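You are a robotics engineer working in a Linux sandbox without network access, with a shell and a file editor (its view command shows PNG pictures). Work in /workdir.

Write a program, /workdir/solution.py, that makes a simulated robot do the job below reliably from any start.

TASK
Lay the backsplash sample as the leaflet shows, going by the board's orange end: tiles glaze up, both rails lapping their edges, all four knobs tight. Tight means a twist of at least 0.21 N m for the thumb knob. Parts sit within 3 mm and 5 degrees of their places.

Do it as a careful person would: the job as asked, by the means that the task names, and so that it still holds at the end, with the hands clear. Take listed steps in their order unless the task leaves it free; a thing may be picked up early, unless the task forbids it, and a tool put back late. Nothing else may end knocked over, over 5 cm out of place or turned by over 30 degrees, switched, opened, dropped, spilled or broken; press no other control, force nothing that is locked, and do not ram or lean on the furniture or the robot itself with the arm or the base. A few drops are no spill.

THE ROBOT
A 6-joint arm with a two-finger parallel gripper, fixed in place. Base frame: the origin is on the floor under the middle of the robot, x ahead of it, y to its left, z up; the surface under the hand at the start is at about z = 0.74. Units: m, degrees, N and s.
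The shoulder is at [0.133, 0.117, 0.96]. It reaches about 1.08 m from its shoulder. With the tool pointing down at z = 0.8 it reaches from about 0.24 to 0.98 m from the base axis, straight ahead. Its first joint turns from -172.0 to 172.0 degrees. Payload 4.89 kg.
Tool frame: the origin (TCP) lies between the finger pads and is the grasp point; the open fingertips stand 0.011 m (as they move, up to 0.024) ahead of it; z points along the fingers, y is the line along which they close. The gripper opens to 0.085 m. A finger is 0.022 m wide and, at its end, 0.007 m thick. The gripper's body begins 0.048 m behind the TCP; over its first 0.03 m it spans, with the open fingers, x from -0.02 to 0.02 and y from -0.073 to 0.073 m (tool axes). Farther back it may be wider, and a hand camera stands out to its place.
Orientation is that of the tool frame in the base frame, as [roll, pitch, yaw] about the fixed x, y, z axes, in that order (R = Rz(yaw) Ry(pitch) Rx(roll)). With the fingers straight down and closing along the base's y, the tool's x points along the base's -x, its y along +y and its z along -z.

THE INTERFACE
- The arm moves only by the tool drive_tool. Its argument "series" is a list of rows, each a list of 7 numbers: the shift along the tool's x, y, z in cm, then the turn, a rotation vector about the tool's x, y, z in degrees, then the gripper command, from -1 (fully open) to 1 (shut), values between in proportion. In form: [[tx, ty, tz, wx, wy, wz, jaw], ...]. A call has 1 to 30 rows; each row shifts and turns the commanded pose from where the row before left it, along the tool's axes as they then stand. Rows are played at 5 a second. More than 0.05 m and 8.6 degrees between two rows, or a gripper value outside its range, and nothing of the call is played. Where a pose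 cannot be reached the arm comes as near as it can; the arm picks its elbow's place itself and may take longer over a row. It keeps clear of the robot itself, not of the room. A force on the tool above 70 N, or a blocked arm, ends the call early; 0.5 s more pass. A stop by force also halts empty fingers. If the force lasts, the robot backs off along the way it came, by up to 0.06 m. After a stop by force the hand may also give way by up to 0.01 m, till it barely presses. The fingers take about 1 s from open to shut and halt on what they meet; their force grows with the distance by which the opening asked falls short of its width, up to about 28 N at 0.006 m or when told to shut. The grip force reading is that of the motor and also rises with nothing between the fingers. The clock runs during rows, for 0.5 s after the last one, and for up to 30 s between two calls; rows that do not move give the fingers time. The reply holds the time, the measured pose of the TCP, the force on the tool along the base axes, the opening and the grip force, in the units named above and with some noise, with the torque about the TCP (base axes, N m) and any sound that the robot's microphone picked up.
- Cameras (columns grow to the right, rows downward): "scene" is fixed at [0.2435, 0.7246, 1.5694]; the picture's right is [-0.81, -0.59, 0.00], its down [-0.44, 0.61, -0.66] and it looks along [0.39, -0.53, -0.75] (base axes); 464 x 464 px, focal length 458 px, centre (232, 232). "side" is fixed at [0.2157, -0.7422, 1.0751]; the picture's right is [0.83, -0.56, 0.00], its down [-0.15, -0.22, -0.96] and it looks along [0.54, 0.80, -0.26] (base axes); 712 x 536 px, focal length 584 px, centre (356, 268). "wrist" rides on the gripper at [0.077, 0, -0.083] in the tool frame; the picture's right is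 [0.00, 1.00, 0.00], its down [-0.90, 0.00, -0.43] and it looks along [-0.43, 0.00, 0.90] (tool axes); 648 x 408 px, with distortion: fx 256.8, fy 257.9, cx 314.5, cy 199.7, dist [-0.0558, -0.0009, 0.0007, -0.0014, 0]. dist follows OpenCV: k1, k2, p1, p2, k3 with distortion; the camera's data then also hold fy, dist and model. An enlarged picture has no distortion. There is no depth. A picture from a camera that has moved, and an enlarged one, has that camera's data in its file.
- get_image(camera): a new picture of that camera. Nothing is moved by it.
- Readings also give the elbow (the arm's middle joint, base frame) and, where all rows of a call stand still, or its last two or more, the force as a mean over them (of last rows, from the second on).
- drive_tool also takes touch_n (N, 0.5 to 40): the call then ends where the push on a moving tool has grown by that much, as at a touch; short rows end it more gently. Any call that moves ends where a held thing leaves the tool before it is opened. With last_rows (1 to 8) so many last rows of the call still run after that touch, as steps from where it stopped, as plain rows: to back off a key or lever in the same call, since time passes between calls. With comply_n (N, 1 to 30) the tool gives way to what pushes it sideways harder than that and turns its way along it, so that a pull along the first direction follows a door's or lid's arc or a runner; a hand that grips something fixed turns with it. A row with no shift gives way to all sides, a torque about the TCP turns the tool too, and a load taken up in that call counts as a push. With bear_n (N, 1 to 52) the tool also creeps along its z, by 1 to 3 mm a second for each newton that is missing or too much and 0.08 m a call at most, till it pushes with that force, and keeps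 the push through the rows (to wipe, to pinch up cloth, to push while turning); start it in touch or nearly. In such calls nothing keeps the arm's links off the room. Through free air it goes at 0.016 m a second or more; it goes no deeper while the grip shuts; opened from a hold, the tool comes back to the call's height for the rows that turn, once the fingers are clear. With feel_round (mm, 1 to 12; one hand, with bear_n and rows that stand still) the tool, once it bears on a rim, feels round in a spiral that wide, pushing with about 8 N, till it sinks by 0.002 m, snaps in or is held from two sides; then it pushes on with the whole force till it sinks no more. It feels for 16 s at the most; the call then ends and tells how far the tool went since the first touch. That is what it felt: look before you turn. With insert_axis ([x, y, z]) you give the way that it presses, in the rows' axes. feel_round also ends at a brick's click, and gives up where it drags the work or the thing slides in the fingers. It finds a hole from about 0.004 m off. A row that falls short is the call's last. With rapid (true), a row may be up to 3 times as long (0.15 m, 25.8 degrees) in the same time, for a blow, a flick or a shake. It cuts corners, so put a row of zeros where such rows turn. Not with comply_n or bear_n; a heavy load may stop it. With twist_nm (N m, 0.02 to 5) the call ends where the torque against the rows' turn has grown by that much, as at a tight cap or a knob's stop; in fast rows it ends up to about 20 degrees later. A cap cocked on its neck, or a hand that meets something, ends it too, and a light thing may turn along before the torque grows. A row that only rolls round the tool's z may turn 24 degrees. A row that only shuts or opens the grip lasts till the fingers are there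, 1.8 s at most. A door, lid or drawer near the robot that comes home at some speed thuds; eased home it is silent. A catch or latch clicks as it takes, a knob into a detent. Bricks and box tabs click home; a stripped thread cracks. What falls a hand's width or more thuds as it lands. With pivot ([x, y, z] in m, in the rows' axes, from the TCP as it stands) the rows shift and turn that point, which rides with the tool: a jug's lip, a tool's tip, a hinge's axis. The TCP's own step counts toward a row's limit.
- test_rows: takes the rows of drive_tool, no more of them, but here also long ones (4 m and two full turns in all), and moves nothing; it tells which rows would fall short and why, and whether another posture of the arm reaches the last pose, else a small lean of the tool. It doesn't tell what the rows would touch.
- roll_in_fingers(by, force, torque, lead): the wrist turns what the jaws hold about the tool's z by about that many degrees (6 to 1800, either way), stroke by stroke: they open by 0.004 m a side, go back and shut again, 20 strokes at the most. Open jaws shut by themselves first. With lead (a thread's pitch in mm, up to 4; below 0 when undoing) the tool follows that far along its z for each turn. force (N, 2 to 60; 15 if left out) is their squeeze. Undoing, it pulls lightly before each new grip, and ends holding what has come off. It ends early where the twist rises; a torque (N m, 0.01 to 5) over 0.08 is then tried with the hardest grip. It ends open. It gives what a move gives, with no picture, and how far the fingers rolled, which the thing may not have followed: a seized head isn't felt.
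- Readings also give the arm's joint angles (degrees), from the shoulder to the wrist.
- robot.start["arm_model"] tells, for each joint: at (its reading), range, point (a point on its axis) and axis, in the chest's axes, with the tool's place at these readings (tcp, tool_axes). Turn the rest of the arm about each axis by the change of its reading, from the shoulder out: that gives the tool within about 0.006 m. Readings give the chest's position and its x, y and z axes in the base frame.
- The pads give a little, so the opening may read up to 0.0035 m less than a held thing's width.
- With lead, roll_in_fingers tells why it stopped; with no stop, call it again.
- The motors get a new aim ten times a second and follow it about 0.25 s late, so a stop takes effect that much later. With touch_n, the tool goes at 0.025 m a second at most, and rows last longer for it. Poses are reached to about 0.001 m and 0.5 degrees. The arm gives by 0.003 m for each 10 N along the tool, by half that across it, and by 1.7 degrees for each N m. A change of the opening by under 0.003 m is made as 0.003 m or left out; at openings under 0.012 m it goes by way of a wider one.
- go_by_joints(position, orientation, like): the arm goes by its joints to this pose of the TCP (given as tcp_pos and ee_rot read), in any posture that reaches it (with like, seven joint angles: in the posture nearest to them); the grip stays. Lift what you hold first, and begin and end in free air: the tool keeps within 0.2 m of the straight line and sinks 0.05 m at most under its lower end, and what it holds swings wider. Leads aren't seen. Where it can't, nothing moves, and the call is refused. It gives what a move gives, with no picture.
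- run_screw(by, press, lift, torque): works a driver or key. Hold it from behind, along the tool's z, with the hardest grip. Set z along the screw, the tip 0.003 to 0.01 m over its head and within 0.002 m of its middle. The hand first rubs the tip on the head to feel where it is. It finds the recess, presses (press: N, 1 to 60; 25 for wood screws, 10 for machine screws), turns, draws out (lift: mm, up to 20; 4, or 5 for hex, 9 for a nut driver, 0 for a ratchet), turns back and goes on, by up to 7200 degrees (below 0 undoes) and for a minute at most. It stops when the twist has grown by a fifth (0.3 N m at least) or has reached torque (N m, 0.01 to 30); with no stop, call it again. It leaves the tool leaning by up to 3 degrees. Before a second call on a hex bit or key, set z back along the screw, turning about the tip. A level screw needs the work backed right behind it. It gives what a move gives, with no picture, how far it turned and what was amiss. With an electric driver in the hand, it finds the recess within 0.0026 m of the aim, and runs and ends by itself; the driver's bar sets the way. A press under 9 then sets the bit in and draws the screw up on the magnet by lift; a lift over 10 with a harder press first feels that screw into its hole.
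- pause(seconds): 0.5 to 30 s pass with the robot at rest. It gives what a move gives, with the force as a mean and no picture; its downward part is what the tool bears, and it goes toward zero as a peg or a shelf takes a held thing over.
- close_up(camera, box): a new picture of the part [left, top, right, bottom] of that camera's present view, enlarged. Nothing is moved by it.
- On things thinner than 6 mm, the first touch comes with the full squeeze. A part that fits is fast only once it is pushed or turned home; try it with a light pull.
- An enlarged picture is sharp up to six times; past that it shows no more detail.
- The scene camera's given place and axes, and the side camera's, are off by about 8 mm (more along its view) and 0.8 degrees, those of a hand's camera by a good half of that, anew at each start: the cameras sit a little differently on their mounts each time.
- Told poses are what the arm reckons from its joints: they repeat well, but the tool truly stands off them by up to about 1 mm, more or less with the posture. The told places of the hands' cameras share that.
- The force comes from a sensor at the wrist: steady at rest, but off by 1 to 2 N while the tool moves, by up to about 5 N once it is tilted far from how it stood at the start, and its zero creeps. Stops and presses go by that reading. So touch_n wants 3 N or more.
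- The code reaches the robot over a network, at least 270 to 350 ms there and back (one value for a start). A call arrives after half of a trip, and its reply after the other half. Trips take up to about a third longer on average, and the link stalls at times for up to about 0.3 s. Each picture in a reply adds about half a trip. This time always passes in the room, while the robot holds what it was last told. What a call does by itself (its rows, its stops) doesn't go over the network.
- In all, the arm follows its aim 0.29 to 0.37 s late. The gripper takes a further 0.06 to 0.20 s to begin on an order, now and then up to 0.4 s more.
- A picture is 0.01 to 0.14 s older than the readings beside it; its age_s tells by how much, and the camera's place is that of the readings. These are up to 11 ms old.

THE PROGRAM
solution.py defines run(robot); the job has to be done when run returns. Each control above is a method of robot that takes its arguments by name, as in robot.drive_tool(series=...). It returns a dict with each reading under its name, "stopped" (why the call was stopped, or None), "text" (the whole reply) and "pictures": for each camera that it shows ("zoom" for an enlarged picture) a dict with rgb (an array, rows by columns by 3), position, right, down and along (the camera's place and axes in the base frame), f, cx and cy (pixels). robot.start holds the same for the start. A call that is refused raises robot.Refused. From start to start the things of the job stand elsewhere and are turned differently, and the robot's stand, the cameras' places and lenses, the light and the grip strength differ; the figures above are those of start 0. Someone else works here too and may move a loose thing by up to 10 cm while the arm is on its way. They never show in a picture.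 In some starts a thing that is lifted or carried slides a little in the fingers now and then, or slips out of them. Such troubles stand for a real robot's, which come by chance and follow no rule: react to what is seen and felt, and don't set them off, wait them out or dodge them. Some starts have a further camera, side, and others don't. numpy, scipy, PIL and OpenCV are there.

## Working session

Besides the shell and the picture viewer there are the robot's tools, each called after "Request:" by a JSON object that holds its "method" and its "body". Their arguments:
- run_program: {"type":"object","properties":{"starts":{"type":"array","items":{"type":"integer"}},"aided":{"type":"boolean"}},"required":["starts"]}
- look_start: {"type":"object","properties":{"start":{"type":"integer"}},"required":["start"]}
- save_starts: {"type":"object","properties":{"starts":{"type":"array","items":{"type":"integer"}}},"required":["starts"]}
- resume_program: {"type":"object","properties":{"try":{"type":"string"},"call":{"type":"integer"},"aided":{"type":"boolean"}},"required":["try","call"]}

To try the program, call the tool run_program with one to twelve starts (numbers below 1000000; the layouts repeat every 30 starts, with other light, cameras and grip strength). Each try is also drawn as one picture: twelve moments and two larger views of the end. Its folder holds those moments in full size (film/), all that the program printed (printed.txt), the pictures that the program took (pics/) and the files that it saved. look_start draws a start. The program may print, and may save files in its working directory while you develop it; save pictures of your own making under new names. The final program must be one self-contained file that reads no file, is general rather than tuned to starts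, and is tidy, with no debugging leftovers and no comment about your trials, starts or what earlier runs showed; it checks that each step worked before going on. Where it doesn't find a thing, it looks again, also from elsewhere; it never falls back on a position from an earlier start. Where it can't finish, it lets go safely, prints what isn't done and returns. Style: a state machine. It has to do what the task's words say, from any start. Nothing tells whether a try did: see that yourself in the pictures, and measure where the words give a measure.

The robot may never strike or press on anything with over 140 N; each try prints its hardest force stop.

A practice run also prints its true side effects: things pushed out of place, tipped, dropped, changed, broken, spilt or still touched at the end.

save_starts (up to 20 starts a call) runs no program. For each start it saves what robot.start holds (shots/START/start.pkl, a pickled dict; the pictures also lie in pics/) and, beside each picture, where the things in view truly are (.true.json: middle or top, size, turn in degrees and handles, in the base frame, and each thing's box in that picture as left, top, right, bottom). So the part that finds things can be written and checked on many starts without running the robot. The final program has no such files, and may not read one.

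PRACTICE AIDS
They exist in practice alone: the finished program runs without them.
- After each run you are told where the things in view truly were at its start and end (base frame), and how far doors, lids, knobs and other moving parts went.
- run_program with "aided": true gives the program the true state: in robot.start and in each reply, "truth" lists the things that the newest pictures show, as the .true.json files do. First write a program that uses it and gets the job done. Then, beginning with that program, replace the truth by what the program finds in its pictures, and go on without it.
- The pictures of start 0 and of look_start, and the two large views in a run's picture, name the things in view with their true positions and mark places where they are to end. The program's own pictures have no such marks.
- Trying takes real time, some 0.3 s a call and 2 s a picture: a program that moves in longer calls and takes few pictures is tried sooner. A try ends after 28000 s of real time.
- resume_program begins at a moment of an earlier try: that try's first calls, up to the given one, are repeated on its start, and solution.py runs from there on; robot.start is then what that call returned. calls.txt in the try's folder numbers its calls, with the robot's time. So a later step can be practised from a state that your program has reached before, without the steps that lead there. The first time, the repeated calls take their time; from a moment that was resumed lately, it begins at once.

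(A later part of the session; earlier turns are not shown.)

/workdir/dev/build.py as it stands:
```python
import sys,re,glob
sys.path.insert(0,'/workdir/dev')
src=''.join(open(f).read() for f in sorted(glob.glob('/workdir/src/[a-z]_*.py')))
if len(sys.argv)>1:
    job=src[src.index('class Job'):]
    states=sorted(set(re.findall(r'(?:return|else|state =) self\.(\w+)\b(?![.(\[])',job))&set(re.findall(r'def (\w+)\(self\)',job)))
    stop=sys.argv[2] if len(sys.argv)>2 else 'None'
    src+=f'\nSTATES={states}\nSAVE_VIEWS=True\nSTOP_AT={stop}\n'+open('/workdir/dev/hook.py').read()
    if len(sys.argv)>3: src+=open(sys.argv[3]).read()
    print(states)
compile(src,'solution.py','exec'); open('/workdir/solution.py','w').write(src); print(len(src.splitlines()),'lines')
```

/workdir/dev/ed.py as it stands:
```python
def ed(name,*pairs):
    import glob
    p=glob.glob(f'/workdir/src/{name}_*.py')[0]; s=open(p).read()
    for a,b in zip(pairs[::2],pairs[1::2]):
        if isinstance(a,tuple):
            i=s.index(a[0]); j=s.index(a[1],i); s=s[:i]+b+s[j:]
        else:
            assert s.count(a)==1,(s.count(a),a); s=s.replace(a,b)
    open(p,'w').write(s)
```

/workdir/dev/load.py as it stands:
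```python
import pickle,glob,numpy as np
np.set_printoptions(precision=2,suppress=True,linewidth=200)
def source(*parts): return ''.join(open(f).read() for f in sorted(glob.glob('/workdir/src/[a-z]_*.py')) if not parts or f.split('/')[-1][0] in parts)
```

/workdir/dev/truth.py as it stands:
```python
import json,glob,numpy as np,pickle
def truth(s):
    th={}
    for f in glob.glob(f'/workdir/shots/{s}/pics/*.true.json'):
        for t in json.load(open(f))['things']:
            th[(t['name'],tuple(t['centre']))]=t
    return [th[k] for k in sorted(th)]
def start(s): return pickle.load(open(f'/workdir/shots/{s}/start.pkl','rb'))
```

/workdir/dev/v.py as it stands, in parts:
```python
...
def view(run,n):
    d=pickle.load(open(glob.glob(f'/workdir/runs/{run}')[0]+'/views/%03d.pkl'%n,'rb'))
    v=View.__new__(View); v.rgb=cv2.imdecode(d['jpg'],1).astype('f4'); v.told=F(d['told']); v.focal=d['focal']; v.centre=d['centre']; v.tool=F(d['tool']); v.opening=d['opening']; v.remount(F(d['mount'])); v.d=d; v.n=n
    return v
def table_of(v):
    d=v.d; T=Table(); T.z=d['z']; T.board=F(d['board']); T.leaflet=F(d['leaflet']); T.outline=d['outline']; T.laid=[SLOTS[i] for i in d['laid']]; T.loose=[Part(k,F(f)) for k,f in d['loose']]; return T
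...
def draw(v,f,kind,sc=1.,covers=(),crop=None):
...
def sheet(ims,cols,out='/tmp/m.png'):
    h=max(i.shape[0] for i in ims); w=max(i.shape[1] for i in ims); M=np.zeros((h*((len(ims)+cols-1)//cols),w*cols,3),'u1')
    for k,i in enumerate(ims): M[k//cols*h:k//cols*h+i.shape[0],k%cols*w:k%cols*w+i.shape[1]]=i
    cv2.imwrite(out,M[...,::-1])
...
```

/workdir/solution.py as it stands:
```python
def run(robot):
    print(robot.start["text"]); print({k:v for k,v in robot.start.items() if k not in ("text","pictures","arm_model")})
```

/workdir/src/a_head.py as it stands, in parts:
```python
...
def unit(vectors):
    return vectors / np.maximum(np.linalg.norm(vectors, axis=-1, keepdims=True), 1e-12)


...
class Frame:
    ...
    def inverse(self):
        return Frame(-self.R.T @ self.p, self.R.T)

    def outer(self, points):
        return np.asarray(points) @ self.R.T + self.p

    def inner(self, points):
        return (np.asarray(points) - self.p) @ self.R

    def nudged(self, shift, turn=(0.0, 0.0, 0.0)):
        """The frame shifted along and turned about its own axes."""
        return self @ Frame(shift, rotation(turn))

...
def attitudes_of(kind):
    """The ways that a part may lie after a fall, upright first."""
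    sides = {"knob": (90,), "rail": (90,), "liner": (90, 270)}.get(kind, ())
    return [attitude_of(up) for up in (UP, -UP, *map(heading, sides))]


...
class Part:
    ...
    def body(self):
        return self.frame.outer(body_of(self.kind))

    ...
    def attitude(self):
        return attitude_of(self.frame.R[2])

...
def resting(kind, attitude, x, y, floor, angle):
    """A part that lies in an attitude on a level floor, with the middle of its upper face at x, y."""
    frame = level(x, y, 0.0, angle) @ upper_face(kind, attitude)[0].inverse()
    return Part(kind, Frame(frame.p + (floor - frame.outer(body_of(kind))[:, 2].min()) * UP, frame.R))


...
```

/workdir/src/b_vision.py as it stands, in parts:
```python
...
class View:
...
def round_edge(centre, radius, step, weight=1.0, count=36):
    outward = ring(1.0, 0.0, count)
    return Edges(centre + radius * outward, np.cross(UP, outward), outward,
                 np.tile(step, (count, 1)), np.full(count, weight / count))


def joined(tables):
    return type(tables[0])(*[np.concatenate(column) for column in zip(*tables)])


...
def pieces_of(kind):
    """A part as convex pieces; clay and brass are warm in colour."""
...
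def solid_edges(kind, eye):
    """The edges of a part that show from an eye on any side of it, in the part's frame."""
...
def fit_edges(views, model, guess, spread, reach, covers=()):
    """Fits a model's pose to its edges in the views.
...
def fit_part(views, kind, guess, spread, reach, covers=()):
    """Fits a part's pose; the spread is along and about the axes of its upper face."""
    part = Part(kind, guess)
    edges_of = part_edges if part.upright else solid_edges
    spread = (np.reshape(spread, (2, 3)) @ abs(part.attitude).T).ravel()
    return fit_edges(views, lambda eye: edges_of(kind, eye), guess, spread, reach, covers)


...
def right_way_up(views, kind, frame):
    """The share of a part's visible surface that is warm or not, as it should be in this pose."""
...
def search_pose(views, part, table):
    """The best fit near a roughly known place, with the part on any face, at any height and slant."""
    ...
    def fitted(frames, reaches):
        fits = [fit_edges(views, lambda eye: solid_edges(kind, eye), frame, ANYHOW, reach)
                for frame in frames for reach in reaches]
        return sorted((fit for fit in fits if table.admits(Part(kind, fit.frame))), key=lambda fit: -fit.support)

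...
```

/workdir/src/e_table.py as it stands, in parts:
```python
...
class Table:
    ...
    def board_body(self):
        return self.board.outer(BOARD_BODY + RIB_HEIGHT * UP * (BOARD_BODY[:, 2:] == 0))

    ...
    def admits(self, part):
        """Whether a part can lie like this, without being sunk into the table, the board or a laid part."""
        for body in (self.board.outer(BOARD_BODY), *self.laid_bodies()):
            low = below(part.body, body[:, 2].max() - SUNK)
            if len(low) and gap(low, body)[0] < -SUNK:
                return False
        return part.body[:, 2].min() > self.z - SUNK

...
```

View /tmp/m.png

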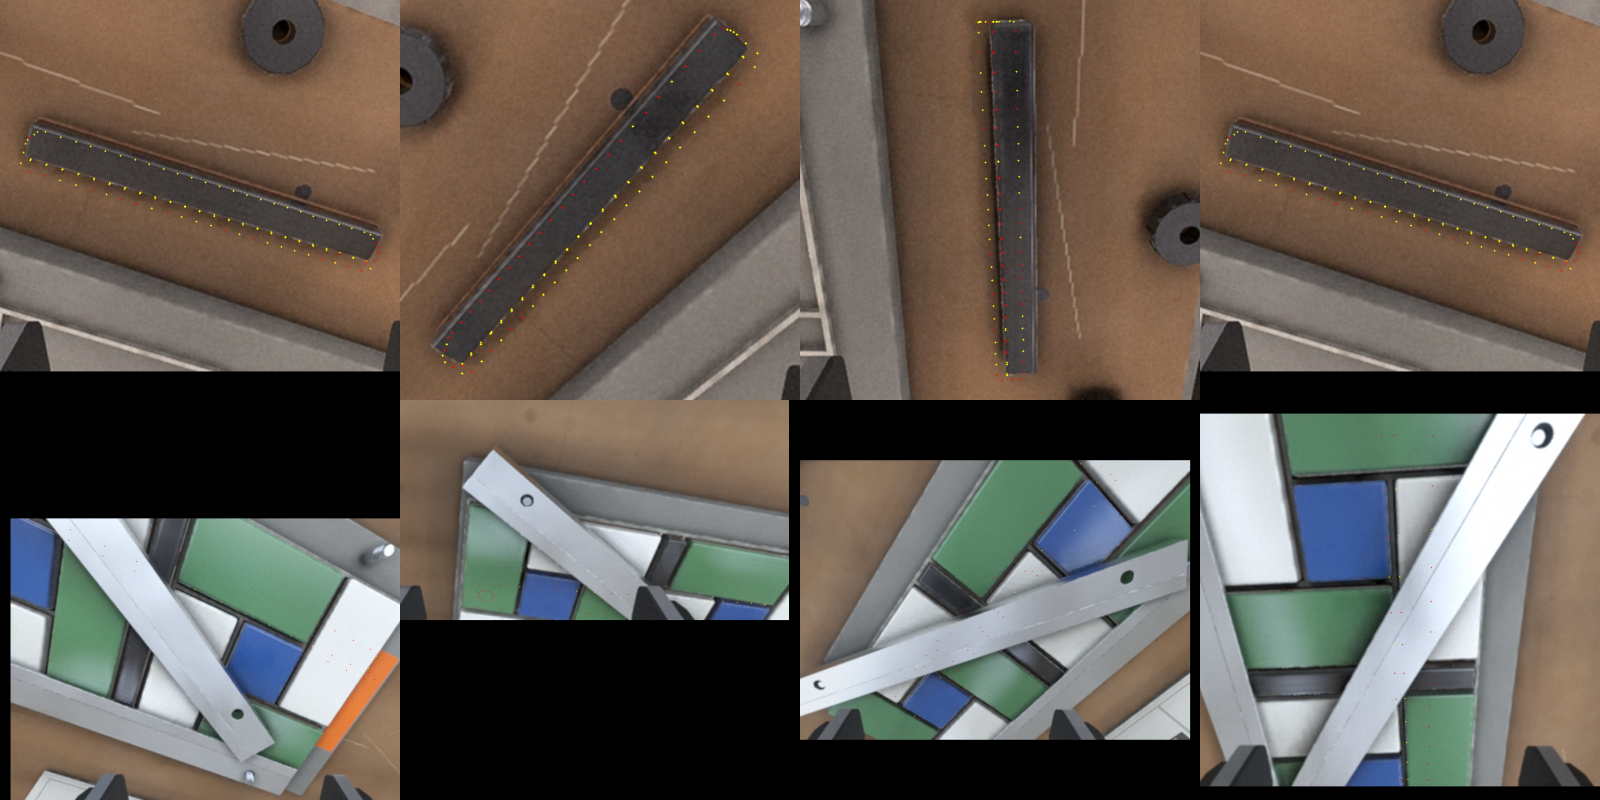

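```bash
cd /workdir && python - <<'E'
import sys; sys.path.insert(0,'/workdir/dev')
from ed import ed
ed('b',('    holes, radius, weight = {"rail"','def board_edges'),'''    holes, radius = HOLES.get(kind, ((), 0.0))
    z = 0.0 if eye[2] > 0 else -SIZE[kind][2]
    return joined(edges + [round_edge([x, y, z], radius, ANY_STEP, 0.1, 12) for x, y in holes
                           if abs(unit(eye - [x, y, z])[2]) > 0.4])


''',
'''PIECES = {kind: pieces_of(kind) for kind in SIZE}

''','''PIECES = {kind: pieces_of(kind) for kind in SIZE}
HOLES = {"rail": (RAIL_HOLES, RAIL_HOLE_RADIUS), "knob": (((0.0, 0.0),), KNOB_BORE_RADIUS)}


def encloses(kind, points):
    """Whether any of the points, in a part's frame, lies within its stuff."""
    holes, radius = HOLES.get(kind, ((), 0.0))
    for hole in holes:
        points = points[np.linalg.norm(points[:, :2] - hole, axis=1) > radius]
    return any((points @ piece.normals.T < piece.offsets).all(axis=1).any() for piece in PIECES[kind])

''',
'kind, place, best = part.kind, part.top, Fit(part.frame, 0.0)','kind, place, found = part.kind, part.top, [Fit(part.frame, 0.0)]',
'''        for frame, support in fitted([fit.frame for fit in rough[:6]], (0.003, 0.006)):
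            best = max(best, Fit(frame, support * right_way_up(views, kind, frame)), key=lambda fit: fit.support)
''','''        found += [Fit(frame, support * right_way_up(views, kind, frame))
                  for frame, support in fitted([fit.frame for fit in rough[:6]], (0.003, 0.006))]
    best = max(found, key=lambda fit: fit.support + 0.1 * Part(kind, fit.frame).upright)
''')
ed('e','''        return part.body[:, 2].min() > self.z - SUNK
''','''        studs = self.board.outer([(x, y, z) for x, y in STUDS for z in np.arange(0, STUD_HEIGHT - SUNK, 0.003)])
        return part.body[:, 2].min() > self.z - SUNK and not encloses(part.kind, part.frame.inner(studs))
''','without being sunk into the table, the board or a laid part','without being sunk into the table or anything fixed on it')
E
OMP_NUM_THREADS=1 timeout 570 python dev/t19.py '016*,017*'
```

```text
False green 017_start104 [86, 87, 88] old 0.00 [0.5177, 0.336, 0.7526] [-0.0, -0.0, -1.0] -0.0 new 0.72 [0.5178, 0.3359, 0.7526] [0.0, -0.0, 1.0] 0.0 True
False white 017_start104 [181, 182, 183] old 0.00 [0.7632, -0.1133, 0.7844] [0.0, 0.0, -1.0] 31.4 new 0.91 [0.7633, -0.1134, 0.7854] [0.01, 0.01, 1.0] 32.1 True
True rail 017_start105 [196, 197, 198, 199] old 0.80 [0.6, 0.2561, 0.757] [0.0, 0.0, 1.0] -0.0 new 0.59 [0.6001, 0.2559, 0.757] [-0.0, -0.0, 1.0] -0.0 True
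False rail 017_start106 [140, 141, 142, 143] old 0.78 [0.5612, 0.1154, 0.7687] [0.0, -0.66, -0.75] 0.4 new 0.26 [0.553, 0.1269, 0.7756] [0.02, 0.97, -0.26] 8.0 True
False rail 017_start106 [154, 155, 156, 157] old 0.72 [0.5612, 0.1152, 0.768] [0.0, -0.66, -0.75] -0.2 new 0.21 [0.5462, 0.109, 0.8285] [0.03, 0.92, 0.4] 58.7 True
False rail 017_start106 [168, 169, 170, 171] old 0.82 [0.5612, 0.0745, 0.7689] [0.0, -0.67, -0.74] 0.6 new 0.00 [0.5683, 0.0759, 0.7769] [-0.0, -0.04, 1.0] 19.2 True
False rail 017_start106 [182, 183, 184, 185] old 0.76 [0.5614, 0.1148, 0.7678] [0.0, -0.66, -0.75] -0.2 new 0.00 [0.5679, 0.1217, 0.7767] [-0.13, 0.17, 0.98] -4.5 True
False rail 017_start106 [196, 197, 198, 199] old 0.72 [0.5662, 0.1069, 0.7826] [-0.0, -0.29, -0.96] 19.7 new 0.34 [0.5546, 0.1108, 0.8102] [0.04, 0.89, 0.46] 39.7 True
False knob 017_start107 [339, 340, 341] old 0.61 [0.64, 0.1955, 0.7837] [0.87, -0.01, 0.49] 12.1 new 0.49 [0.6362, 0.1999, 0.7873] [0.15, -0.02, 0.99] 27.8 True
False knob 017_start107 [352, 353, 354] old 0.49 [0.5858, 0.2866, 0.7762] [0.95, -0.0, 0.31] 4.2 new 0.28 [0.5889, 0.2844, 0.7947] [0.05, 0.01, 1.0] 36.6 True
True knob 017_start107 [365, 366, 367] old 0.45 [0.7808, 0.0185, 0.79] [0.99, 0.0, -0.16] 19.4 new 0.45 [0.7808, 0.0185, 0.79] [0.99, 0.0, -0.16] 19.4 True
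False knob 017_start107 [378, 379, 380] old 0.51 [0.5907, 0.0271, 0.77] [1.0, 0.0, 0.0] -0.0 new 0.35 [0.5914, 0.0211, 0.784] [0.05, -0.02, 1.0] 25.7 True
False liner 017_start110 [61, 62, 63] old 0.00 [0.5278, 0.0402, 0.7526] [0.0, -0.0, 1.0] 0.0 new 0.77 [0.5278, 0.0402, 0.7526] [0.0, -0.0, 1.0] 0.0 True
False white 017_start110 [265, 266, 267] old 0.00 [0.6706, -0.2663, 0.7526] [-0.0, 0.0, -1.0] -0.0 new 0.79 [0.6707, -0.2665, 0.7526] [0.0, -0.0, 1.0] 0.0 True
False white 017_start110 [278, 279, 280] old 0.00 [0.6706, -0.2664, 0.7526] [-0.0, 0.0, -1.0] -0.0 new 0.81 [0.6707, -0.2666, 0.7526] [0.0, -0.0, 1.0] 0.0 True
False white 017_start110 [291, 292, 293] old 0.00 [0.6706, -0.2664, 0.7526] [-0.0, 0.0, -1.0] -0.0 new 0.80 [0.6707, -0.2666, 0.7526] [0.0, -0.0, 1.0] 0.0 True
False knob 017_start113 [433, 434, 435] old 0.25 [0.9483, 0.7061, 0.795] [0.99, 0.01, -0.11] 26.1 new 0.16 [0.9471, 0.7064, 0.7889] [0.01, -0.08, 1.0] 31.9 True
173
```

```bash
cd /workdir && grep "v \[196" runs/017_start105/log.txt | head -2; cat > /tmp/b2.py <<'E'
import sys; sys.path.insert(0,'/workdir/dev')
from v import *
vs=[view('017_start105',n) for n in (196,197,198,199)]; T=table_of(vs[0])
part=min((q for q in T.loose if q.kind=='rail'),key=lambda q:np.linalg.norm(q.top.p-[.6,.256,.757]))
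print(part.top.p,part.top.angle,part.attitude[:,2])
f=search_pose(vs,part,T); print(f.support,f.frame.p,f.frame.angle,right_way_up(vs,'rail',f.frame))
for t in (0,180):
    g=f.frame.nudged([0,0,0],[0,0,t]); a=fit_edges(vs,lambda e:solid_edges('rail',e),g,ANYHOW,.003); b=fit_part(vs,'rail',g,ANYHOW,.002)
    print(t,a.support,a.frame.slant,T.admits(Part('rail',a.frame)),right_way_up(vs,'rail',a.frame),b.support)
print(gap(Part('rail',f.frame).body,T.board_body()))
sheet([draw(v,f.frame,'rail') for v in vs],2)
E
python /tmp/b2.py
```

```text
 1651.6     search rail v [196, 197, 198, 199] sup 0.80 from [0.6, 0.256, 0.757] -90 to [0.6, 0.2561, 0.757] -90.2 up [0.0, 0.0, 1.0] low -0.0
 1651.6     fit knob v [196, 197, 198, 199] sup 0.78 d [0.15, 0.72, 0.0] [0.0, -0.0, -0.0] at [0.5401, 0.1807, 0.757] -0.0
[0.6  0.26 0.76] -90.29411764705883 [0. 0. 1.]
0.5867531363187926 [0.6  0.26 0.76] 89.76596622751603 1.0
0 0.590455061421272 1.8090663883331803 True 1.0 0.570300157977883
180 0.7741071462605666 1.6152151503070804 True 1.0 1.0
[0.02]
```

```bash
cd /workdir && python - <<'E'
import sys; sys.path.insert(0,'/workdir/dev')
from ed import ed
ed('b',('    for attitude in attitudes_of(kind):\n        turns','        rough = '),'''    ways = [(attitude, turn) for attitude in attitudes_of(kind) for turn in range(0, 360, {
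        "rail": 180, "knob": 360 if attitude[2, 2] else 45}.get(kind, 360))]
    for attitude, turn in ways:
        guesses = [(resting(kind, attitude, *place.p[:2], table.z + rise, place.angle + turn), tilt)
                   for rise, tilt in itertools.product(np.arange(0, 0.05, 0.011), tilts)]
''','rough[:6]','rough[:5]')
E
OMP_NUM_THREADS=1 timeout 570 python dev/t19.py '016*,017*' | cut -c1-170
```

```text
False green 017_start104 [86, 87, 88] old 0.00 [0.5177, 0.336, 0.7526] [-0.0, -0.0, -1.0] -0.0 new 0.72 [0.5178, 0.3359, 0.7526] [0.0, -0.0, 1.0] 0.0 True
False white 017_start104 [181, 182, 183] old 0.00 [0.7632, -0.1133, 0.7844] [0.0, 0.0, -1.0] 31.4 new 0.91 [0.7633, -0.1134, 0.7854] [0.01, 0.01, 1.0] 32.1 True
True rail 017_start105 [196, 197, 198, 199] old 0.80 [0.6, 0.2561, 0.757] [0.0, 0.0, 1.0] -0.0 new 0.59 [0.6001, 0.2559, 0.757] [-0.0, -0.0, 1.0] -0.0 True
False rail 017_start106 [140, 141, 142, 143] old 0.78 [0.5612, 0.1154, 0.7687] [0.0, -0.66, -0.75] 0.4 new 0.26 [0.553, 0.1269, 0.7756] [0.02, 0.97, -0.26] 8.0 True
False rail 017_start106 [154, 155, 156, 157] old 0.72 [0.5612, 0.1152, 0.768] [0.0, -0.66, -0.75] -0.2 new 0.21 [0.5462, 0.109, 0.8285] [0.03, 0.92, 0.4] 58.7 True
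False rail 017_start106 [168, 169, 170, 171] old 0.82 [0.5612, 0.0745, 0.7689] [0.0, -0.67, -0.74] 0.6 new 0.00 [0.5683, 0.0759, 0.7769] [-0.0, -0.04, 1.0] 19.2 True
False rail 017_start106 [182, 183, 184, 185] old 0.76 [0.5614, 0.1148, 0.7678] [0.0, -0.66, -0.75] -0.2 new 0.00 [0.5679, 0.1217, 0.7767] [-0.13, 0.17, 0.98] -4.5 True
False rail 017_start106 [196, 197, 198, 199] old 0.72 [0.5662, 0.1069, 0.7826] [-0.0, -0.29, -0.96] 19.7 new 0.34 [0.5546, 0.1108, 0.8102] [0.04, 0.89, 0.46] 39.7 True
False knob 017_start107 [339, 340, 341] old 0.61 [0.64, 0.1955, 0.7837] [0.87, -0.01, 0.49] 12.1 new 0.49 [0.6362, 0.1999, 0.7873] [0.15, -0.02, 0.99] 27.8 True
False knob 017_start107 [352, 353, 354] old 0.49 [0.5858, 0.2866, 0.7762] [0.95, -0.0, 0.31] 4.2 new 0.28 [0.5889, 0.2844, 0.7947] [0.05, 0.01, 1.0] 36.6 True
True knob 017_start107 [365, 366, 367] old 0.45 [0.7808, 0.0185, 0.79] [0.99, 0.0, -0.16] 19.4 new 0.45 [0.7808, 0.0185, 0.79] [0.99, 0.0, -0.16] 19.4 True
False knob 017_start107 [378, 379, 380] old 0.51 [0.5907, 0.0271, 0.77] [1.0, 0.0, 0.0] -0.0 new 0.35 [0.5914, 0.0211, 0.784] [0.05, -0.02, 1.0] 25.7 True
False liner 017_start110 [61, 62, 63] old 0.00 [0.5278, 0.0402, 0.7526] [0.0, -0.0, 1.0] 0.0 new 0.77 [0.5278, 0.0402, 0.7526] [0.0, -0.0, 1.0] 0.0 True
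False white 017_start110 [265, 266, 267] old 0.00 [0.6706, -0.2663, 0.7526] [-0.0, 0.0, -1.0] -0.0 new 0.79 [0.6707, -0.2665, 0.7526] [0.0, -0.0, 1.0] 0.0 True
False white 017_start110 [278, 279, 280] old 0.00 [0.6706, -0.2664, 0.7526] [-0.0, 0.0, -1.0] -0.0 new 0.81 [0.6707, -0.2666, 0.7526] [0.0, -0.0, 1.0] 0.0 True
False white 017_start110 [291, 292, 293] old 0.00 [0.6706, -0.2664, 0.7526] [-0.0, 0.0, -1.0] -0.0 new 0.80 [0.6707, -0.2666, 0.7526] [0.0, -0.0, 1.0] 0.0 True
False knob 017_start113 [433, 434, 435] old 0.25 [0.9483, 0.7061, 0.795] [0.99, 0.01, -0.11] 26.1 new 0.16 [0.9471, 0.7064, 0.7889] [0.01, -0.08, 1.0] 31.9 True
173
```

```bash
cd /workdir && OMP_NUM_THREADS=1 timeout 570 python dev/sim.py 0 1
```

```text
2
(0, 0) Pr db dg OK   4
(1, 0) Pw db Pr db OK   5
(2, 0) db db dw OK   3
(3, 0) db OK   2
(4, 0) db Pw db OK   3
(5, 0) pull Pg db Pw db dg dw OK   5
(6, 0) pull db Pg db dw OK   3
(7, 0) db Pw db dg dw OK   3
(8, 0) db OK   1
(9, 0) db db dg dw OK   2
(10, 0) db OK   1
(11, 0) db OK   1
(12, 0) Pg db Pw db dw OK   3
(13, 0) db dw OK   1
(14, 0) db OK   1
(15, 0) db dr OK   2
(16, 0) db db OK   2
(17, 0) db dw OK   1
(18, 0) Pw db dg dw OK   2
(19, 0) pull db Pr Pw db dw OK   3
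(20, 0) db OK   1
(21, 0) db Pw db dw dr OK   2
(22, 0) pull db Pw db dg dw dr OK   3
(23, 0) db OK   2
(24, 0) db dw OK   1
(25, 0) db Pw db dg dw OK   3
(26, 0) db dw OK   2
(27, 0) db db OK   2
(28, 0) db db dg dr OK   2
(29, 0) Pr db dw OK   3
```

```bash
cd /workdir && python - <<'E'
import sys; sys.path.insert(0,'/workdir/dev')
from ed import ed
ed('b',('        guesses = [(resting','    best = max(found'),'''        guesses = [resting(kind, attitude, *place.p[:2], table.z + rise, place.angle + turn)
                   for rise in np.arange(0, 0.05, 0.011)]
        rough = fitted([guess.top.nudged(np.zeros(3), tilt) @ guess.top.inverse() @ guess.frame
                        for guess in guesses for tilt in tilts], (0.009,))[:5]
        rough.append(fit_part(views, kind, guesses[0].frame, LYING, 0.009))
        found += [Fit(frame, support * right_way_up(views, kind, frame))
                  for frame, support in fitted([fit.frame for fit in rough], (0.003, 0.006))]
''')
E
OMP_NUM_THREADS=1 timeout 570 python dev/t19.py '016*,017*' | cut -c1-170 | grep -v "old 0.00"; python dev/build.py dev "lambda J: False"
```

```text
False rail 017_start106 [140, 141, 142, 143] old 0.78 [0.5612, 0.1154, 0.7687] [0.0, -0.66, -0.75] 0.4 new 0.26 [0.553, 0.1269, 0.7756] [0.02, 0.97, -0.26] 8.0 True
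False rail 017_start106 [154, 155, 156, 157] old 0.72 [0.5612, 0.1152, 0.768] [0.0, -0.66, -0.75] -0.2 new 0.21 [0.5462, 0.109, 0.8285] [0.03, 0.92, 0.4] 58.7 True
False rail 017_start106 [168, 169, 170, 171] old 0.82 [0.5612, 0.0745, 0.7689] [0.0, -0.67, -0.74] 0.6 new 0.00 [0.5683, 0.0759, 0.7769] [-0.0, -0.04, 1.0] 19.2 True
False rail 017_start106 [182, 183, 184, 185] old 0.76 [0.5614, 0.1148, 0.7678] [0.0, -0.66, -0.75] -0.2 new 0.00 [0.5679, 0.1217, 0.7767] [-0.13, 0.17, 0.98] -4.5 True
False rail 017_start106 [196, 197, 198, 199] old 0.72 [0.5662, 0.1069, 0.7826] [-0.0, -0.29, -0.96] 19.7 new 0.34 [0.5546, 0.1108, 0.8102] [0.04, 0.89, 0.46] 39.7 True
False knob 017_start107 [339, 340, 341] old 0.61 [0.64, 0.1955, 0.7837] [0.87, -0.01, 0.49] 12.1 new 0.49 [0.6362, 0.1999, 0.7873] [0.15, -0.02, 0.99] 27.8 True
False knob 017_start107 [352, 353, 354] old 0.49 [0.5858, 0.2866, 0.7762] [0.95, -0.0, 0.31] 4.2 new 0.28 [0.5889, 0.2844, 0.7947] [0.05, 0.01, 1.0] 36.6 True
True knob 017_start107 [365, 366, 367] old 0.45 [0.7808, 0.0185, 0.79] [0.99, 0.0, -0.16] 19.4 new 0.45 [0.7808, 0.0185, 0.79] [0.99, 0.0, -0.16] 19.4 True
False knob 017_start107 [378, 379, 380] old 0.51 [0.5907, 0.0271, 0.77] [1.0, 0.0, 0.0] -0.0 new 0.35 [0.5914, 0.0211, 0.784] [0.05, -0.02, 1.0] 25.7 True
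False knob 017_start113 [433, 434, 435] old 0.25 [0.9483, 0.7061, 0.795] [0.99, 0.01, -0.11] 26.1 new 0.16 [0.9471, 0.7064, 0.7889] [0.01, -0.08, 1.0] 31.9 True
173
['align', 'calibrate', 'check', 'check_knob', 'choose', 'drag', 'find_board', 'finish', 'give_up', 'inspect', 'lower', 'make_plan', 'map_parts', 'measure_board', 'park', 'pick', 'pull_board', 'recover', 'review', 'survey', 'thread', 'turn_knob']
1962 lines
```

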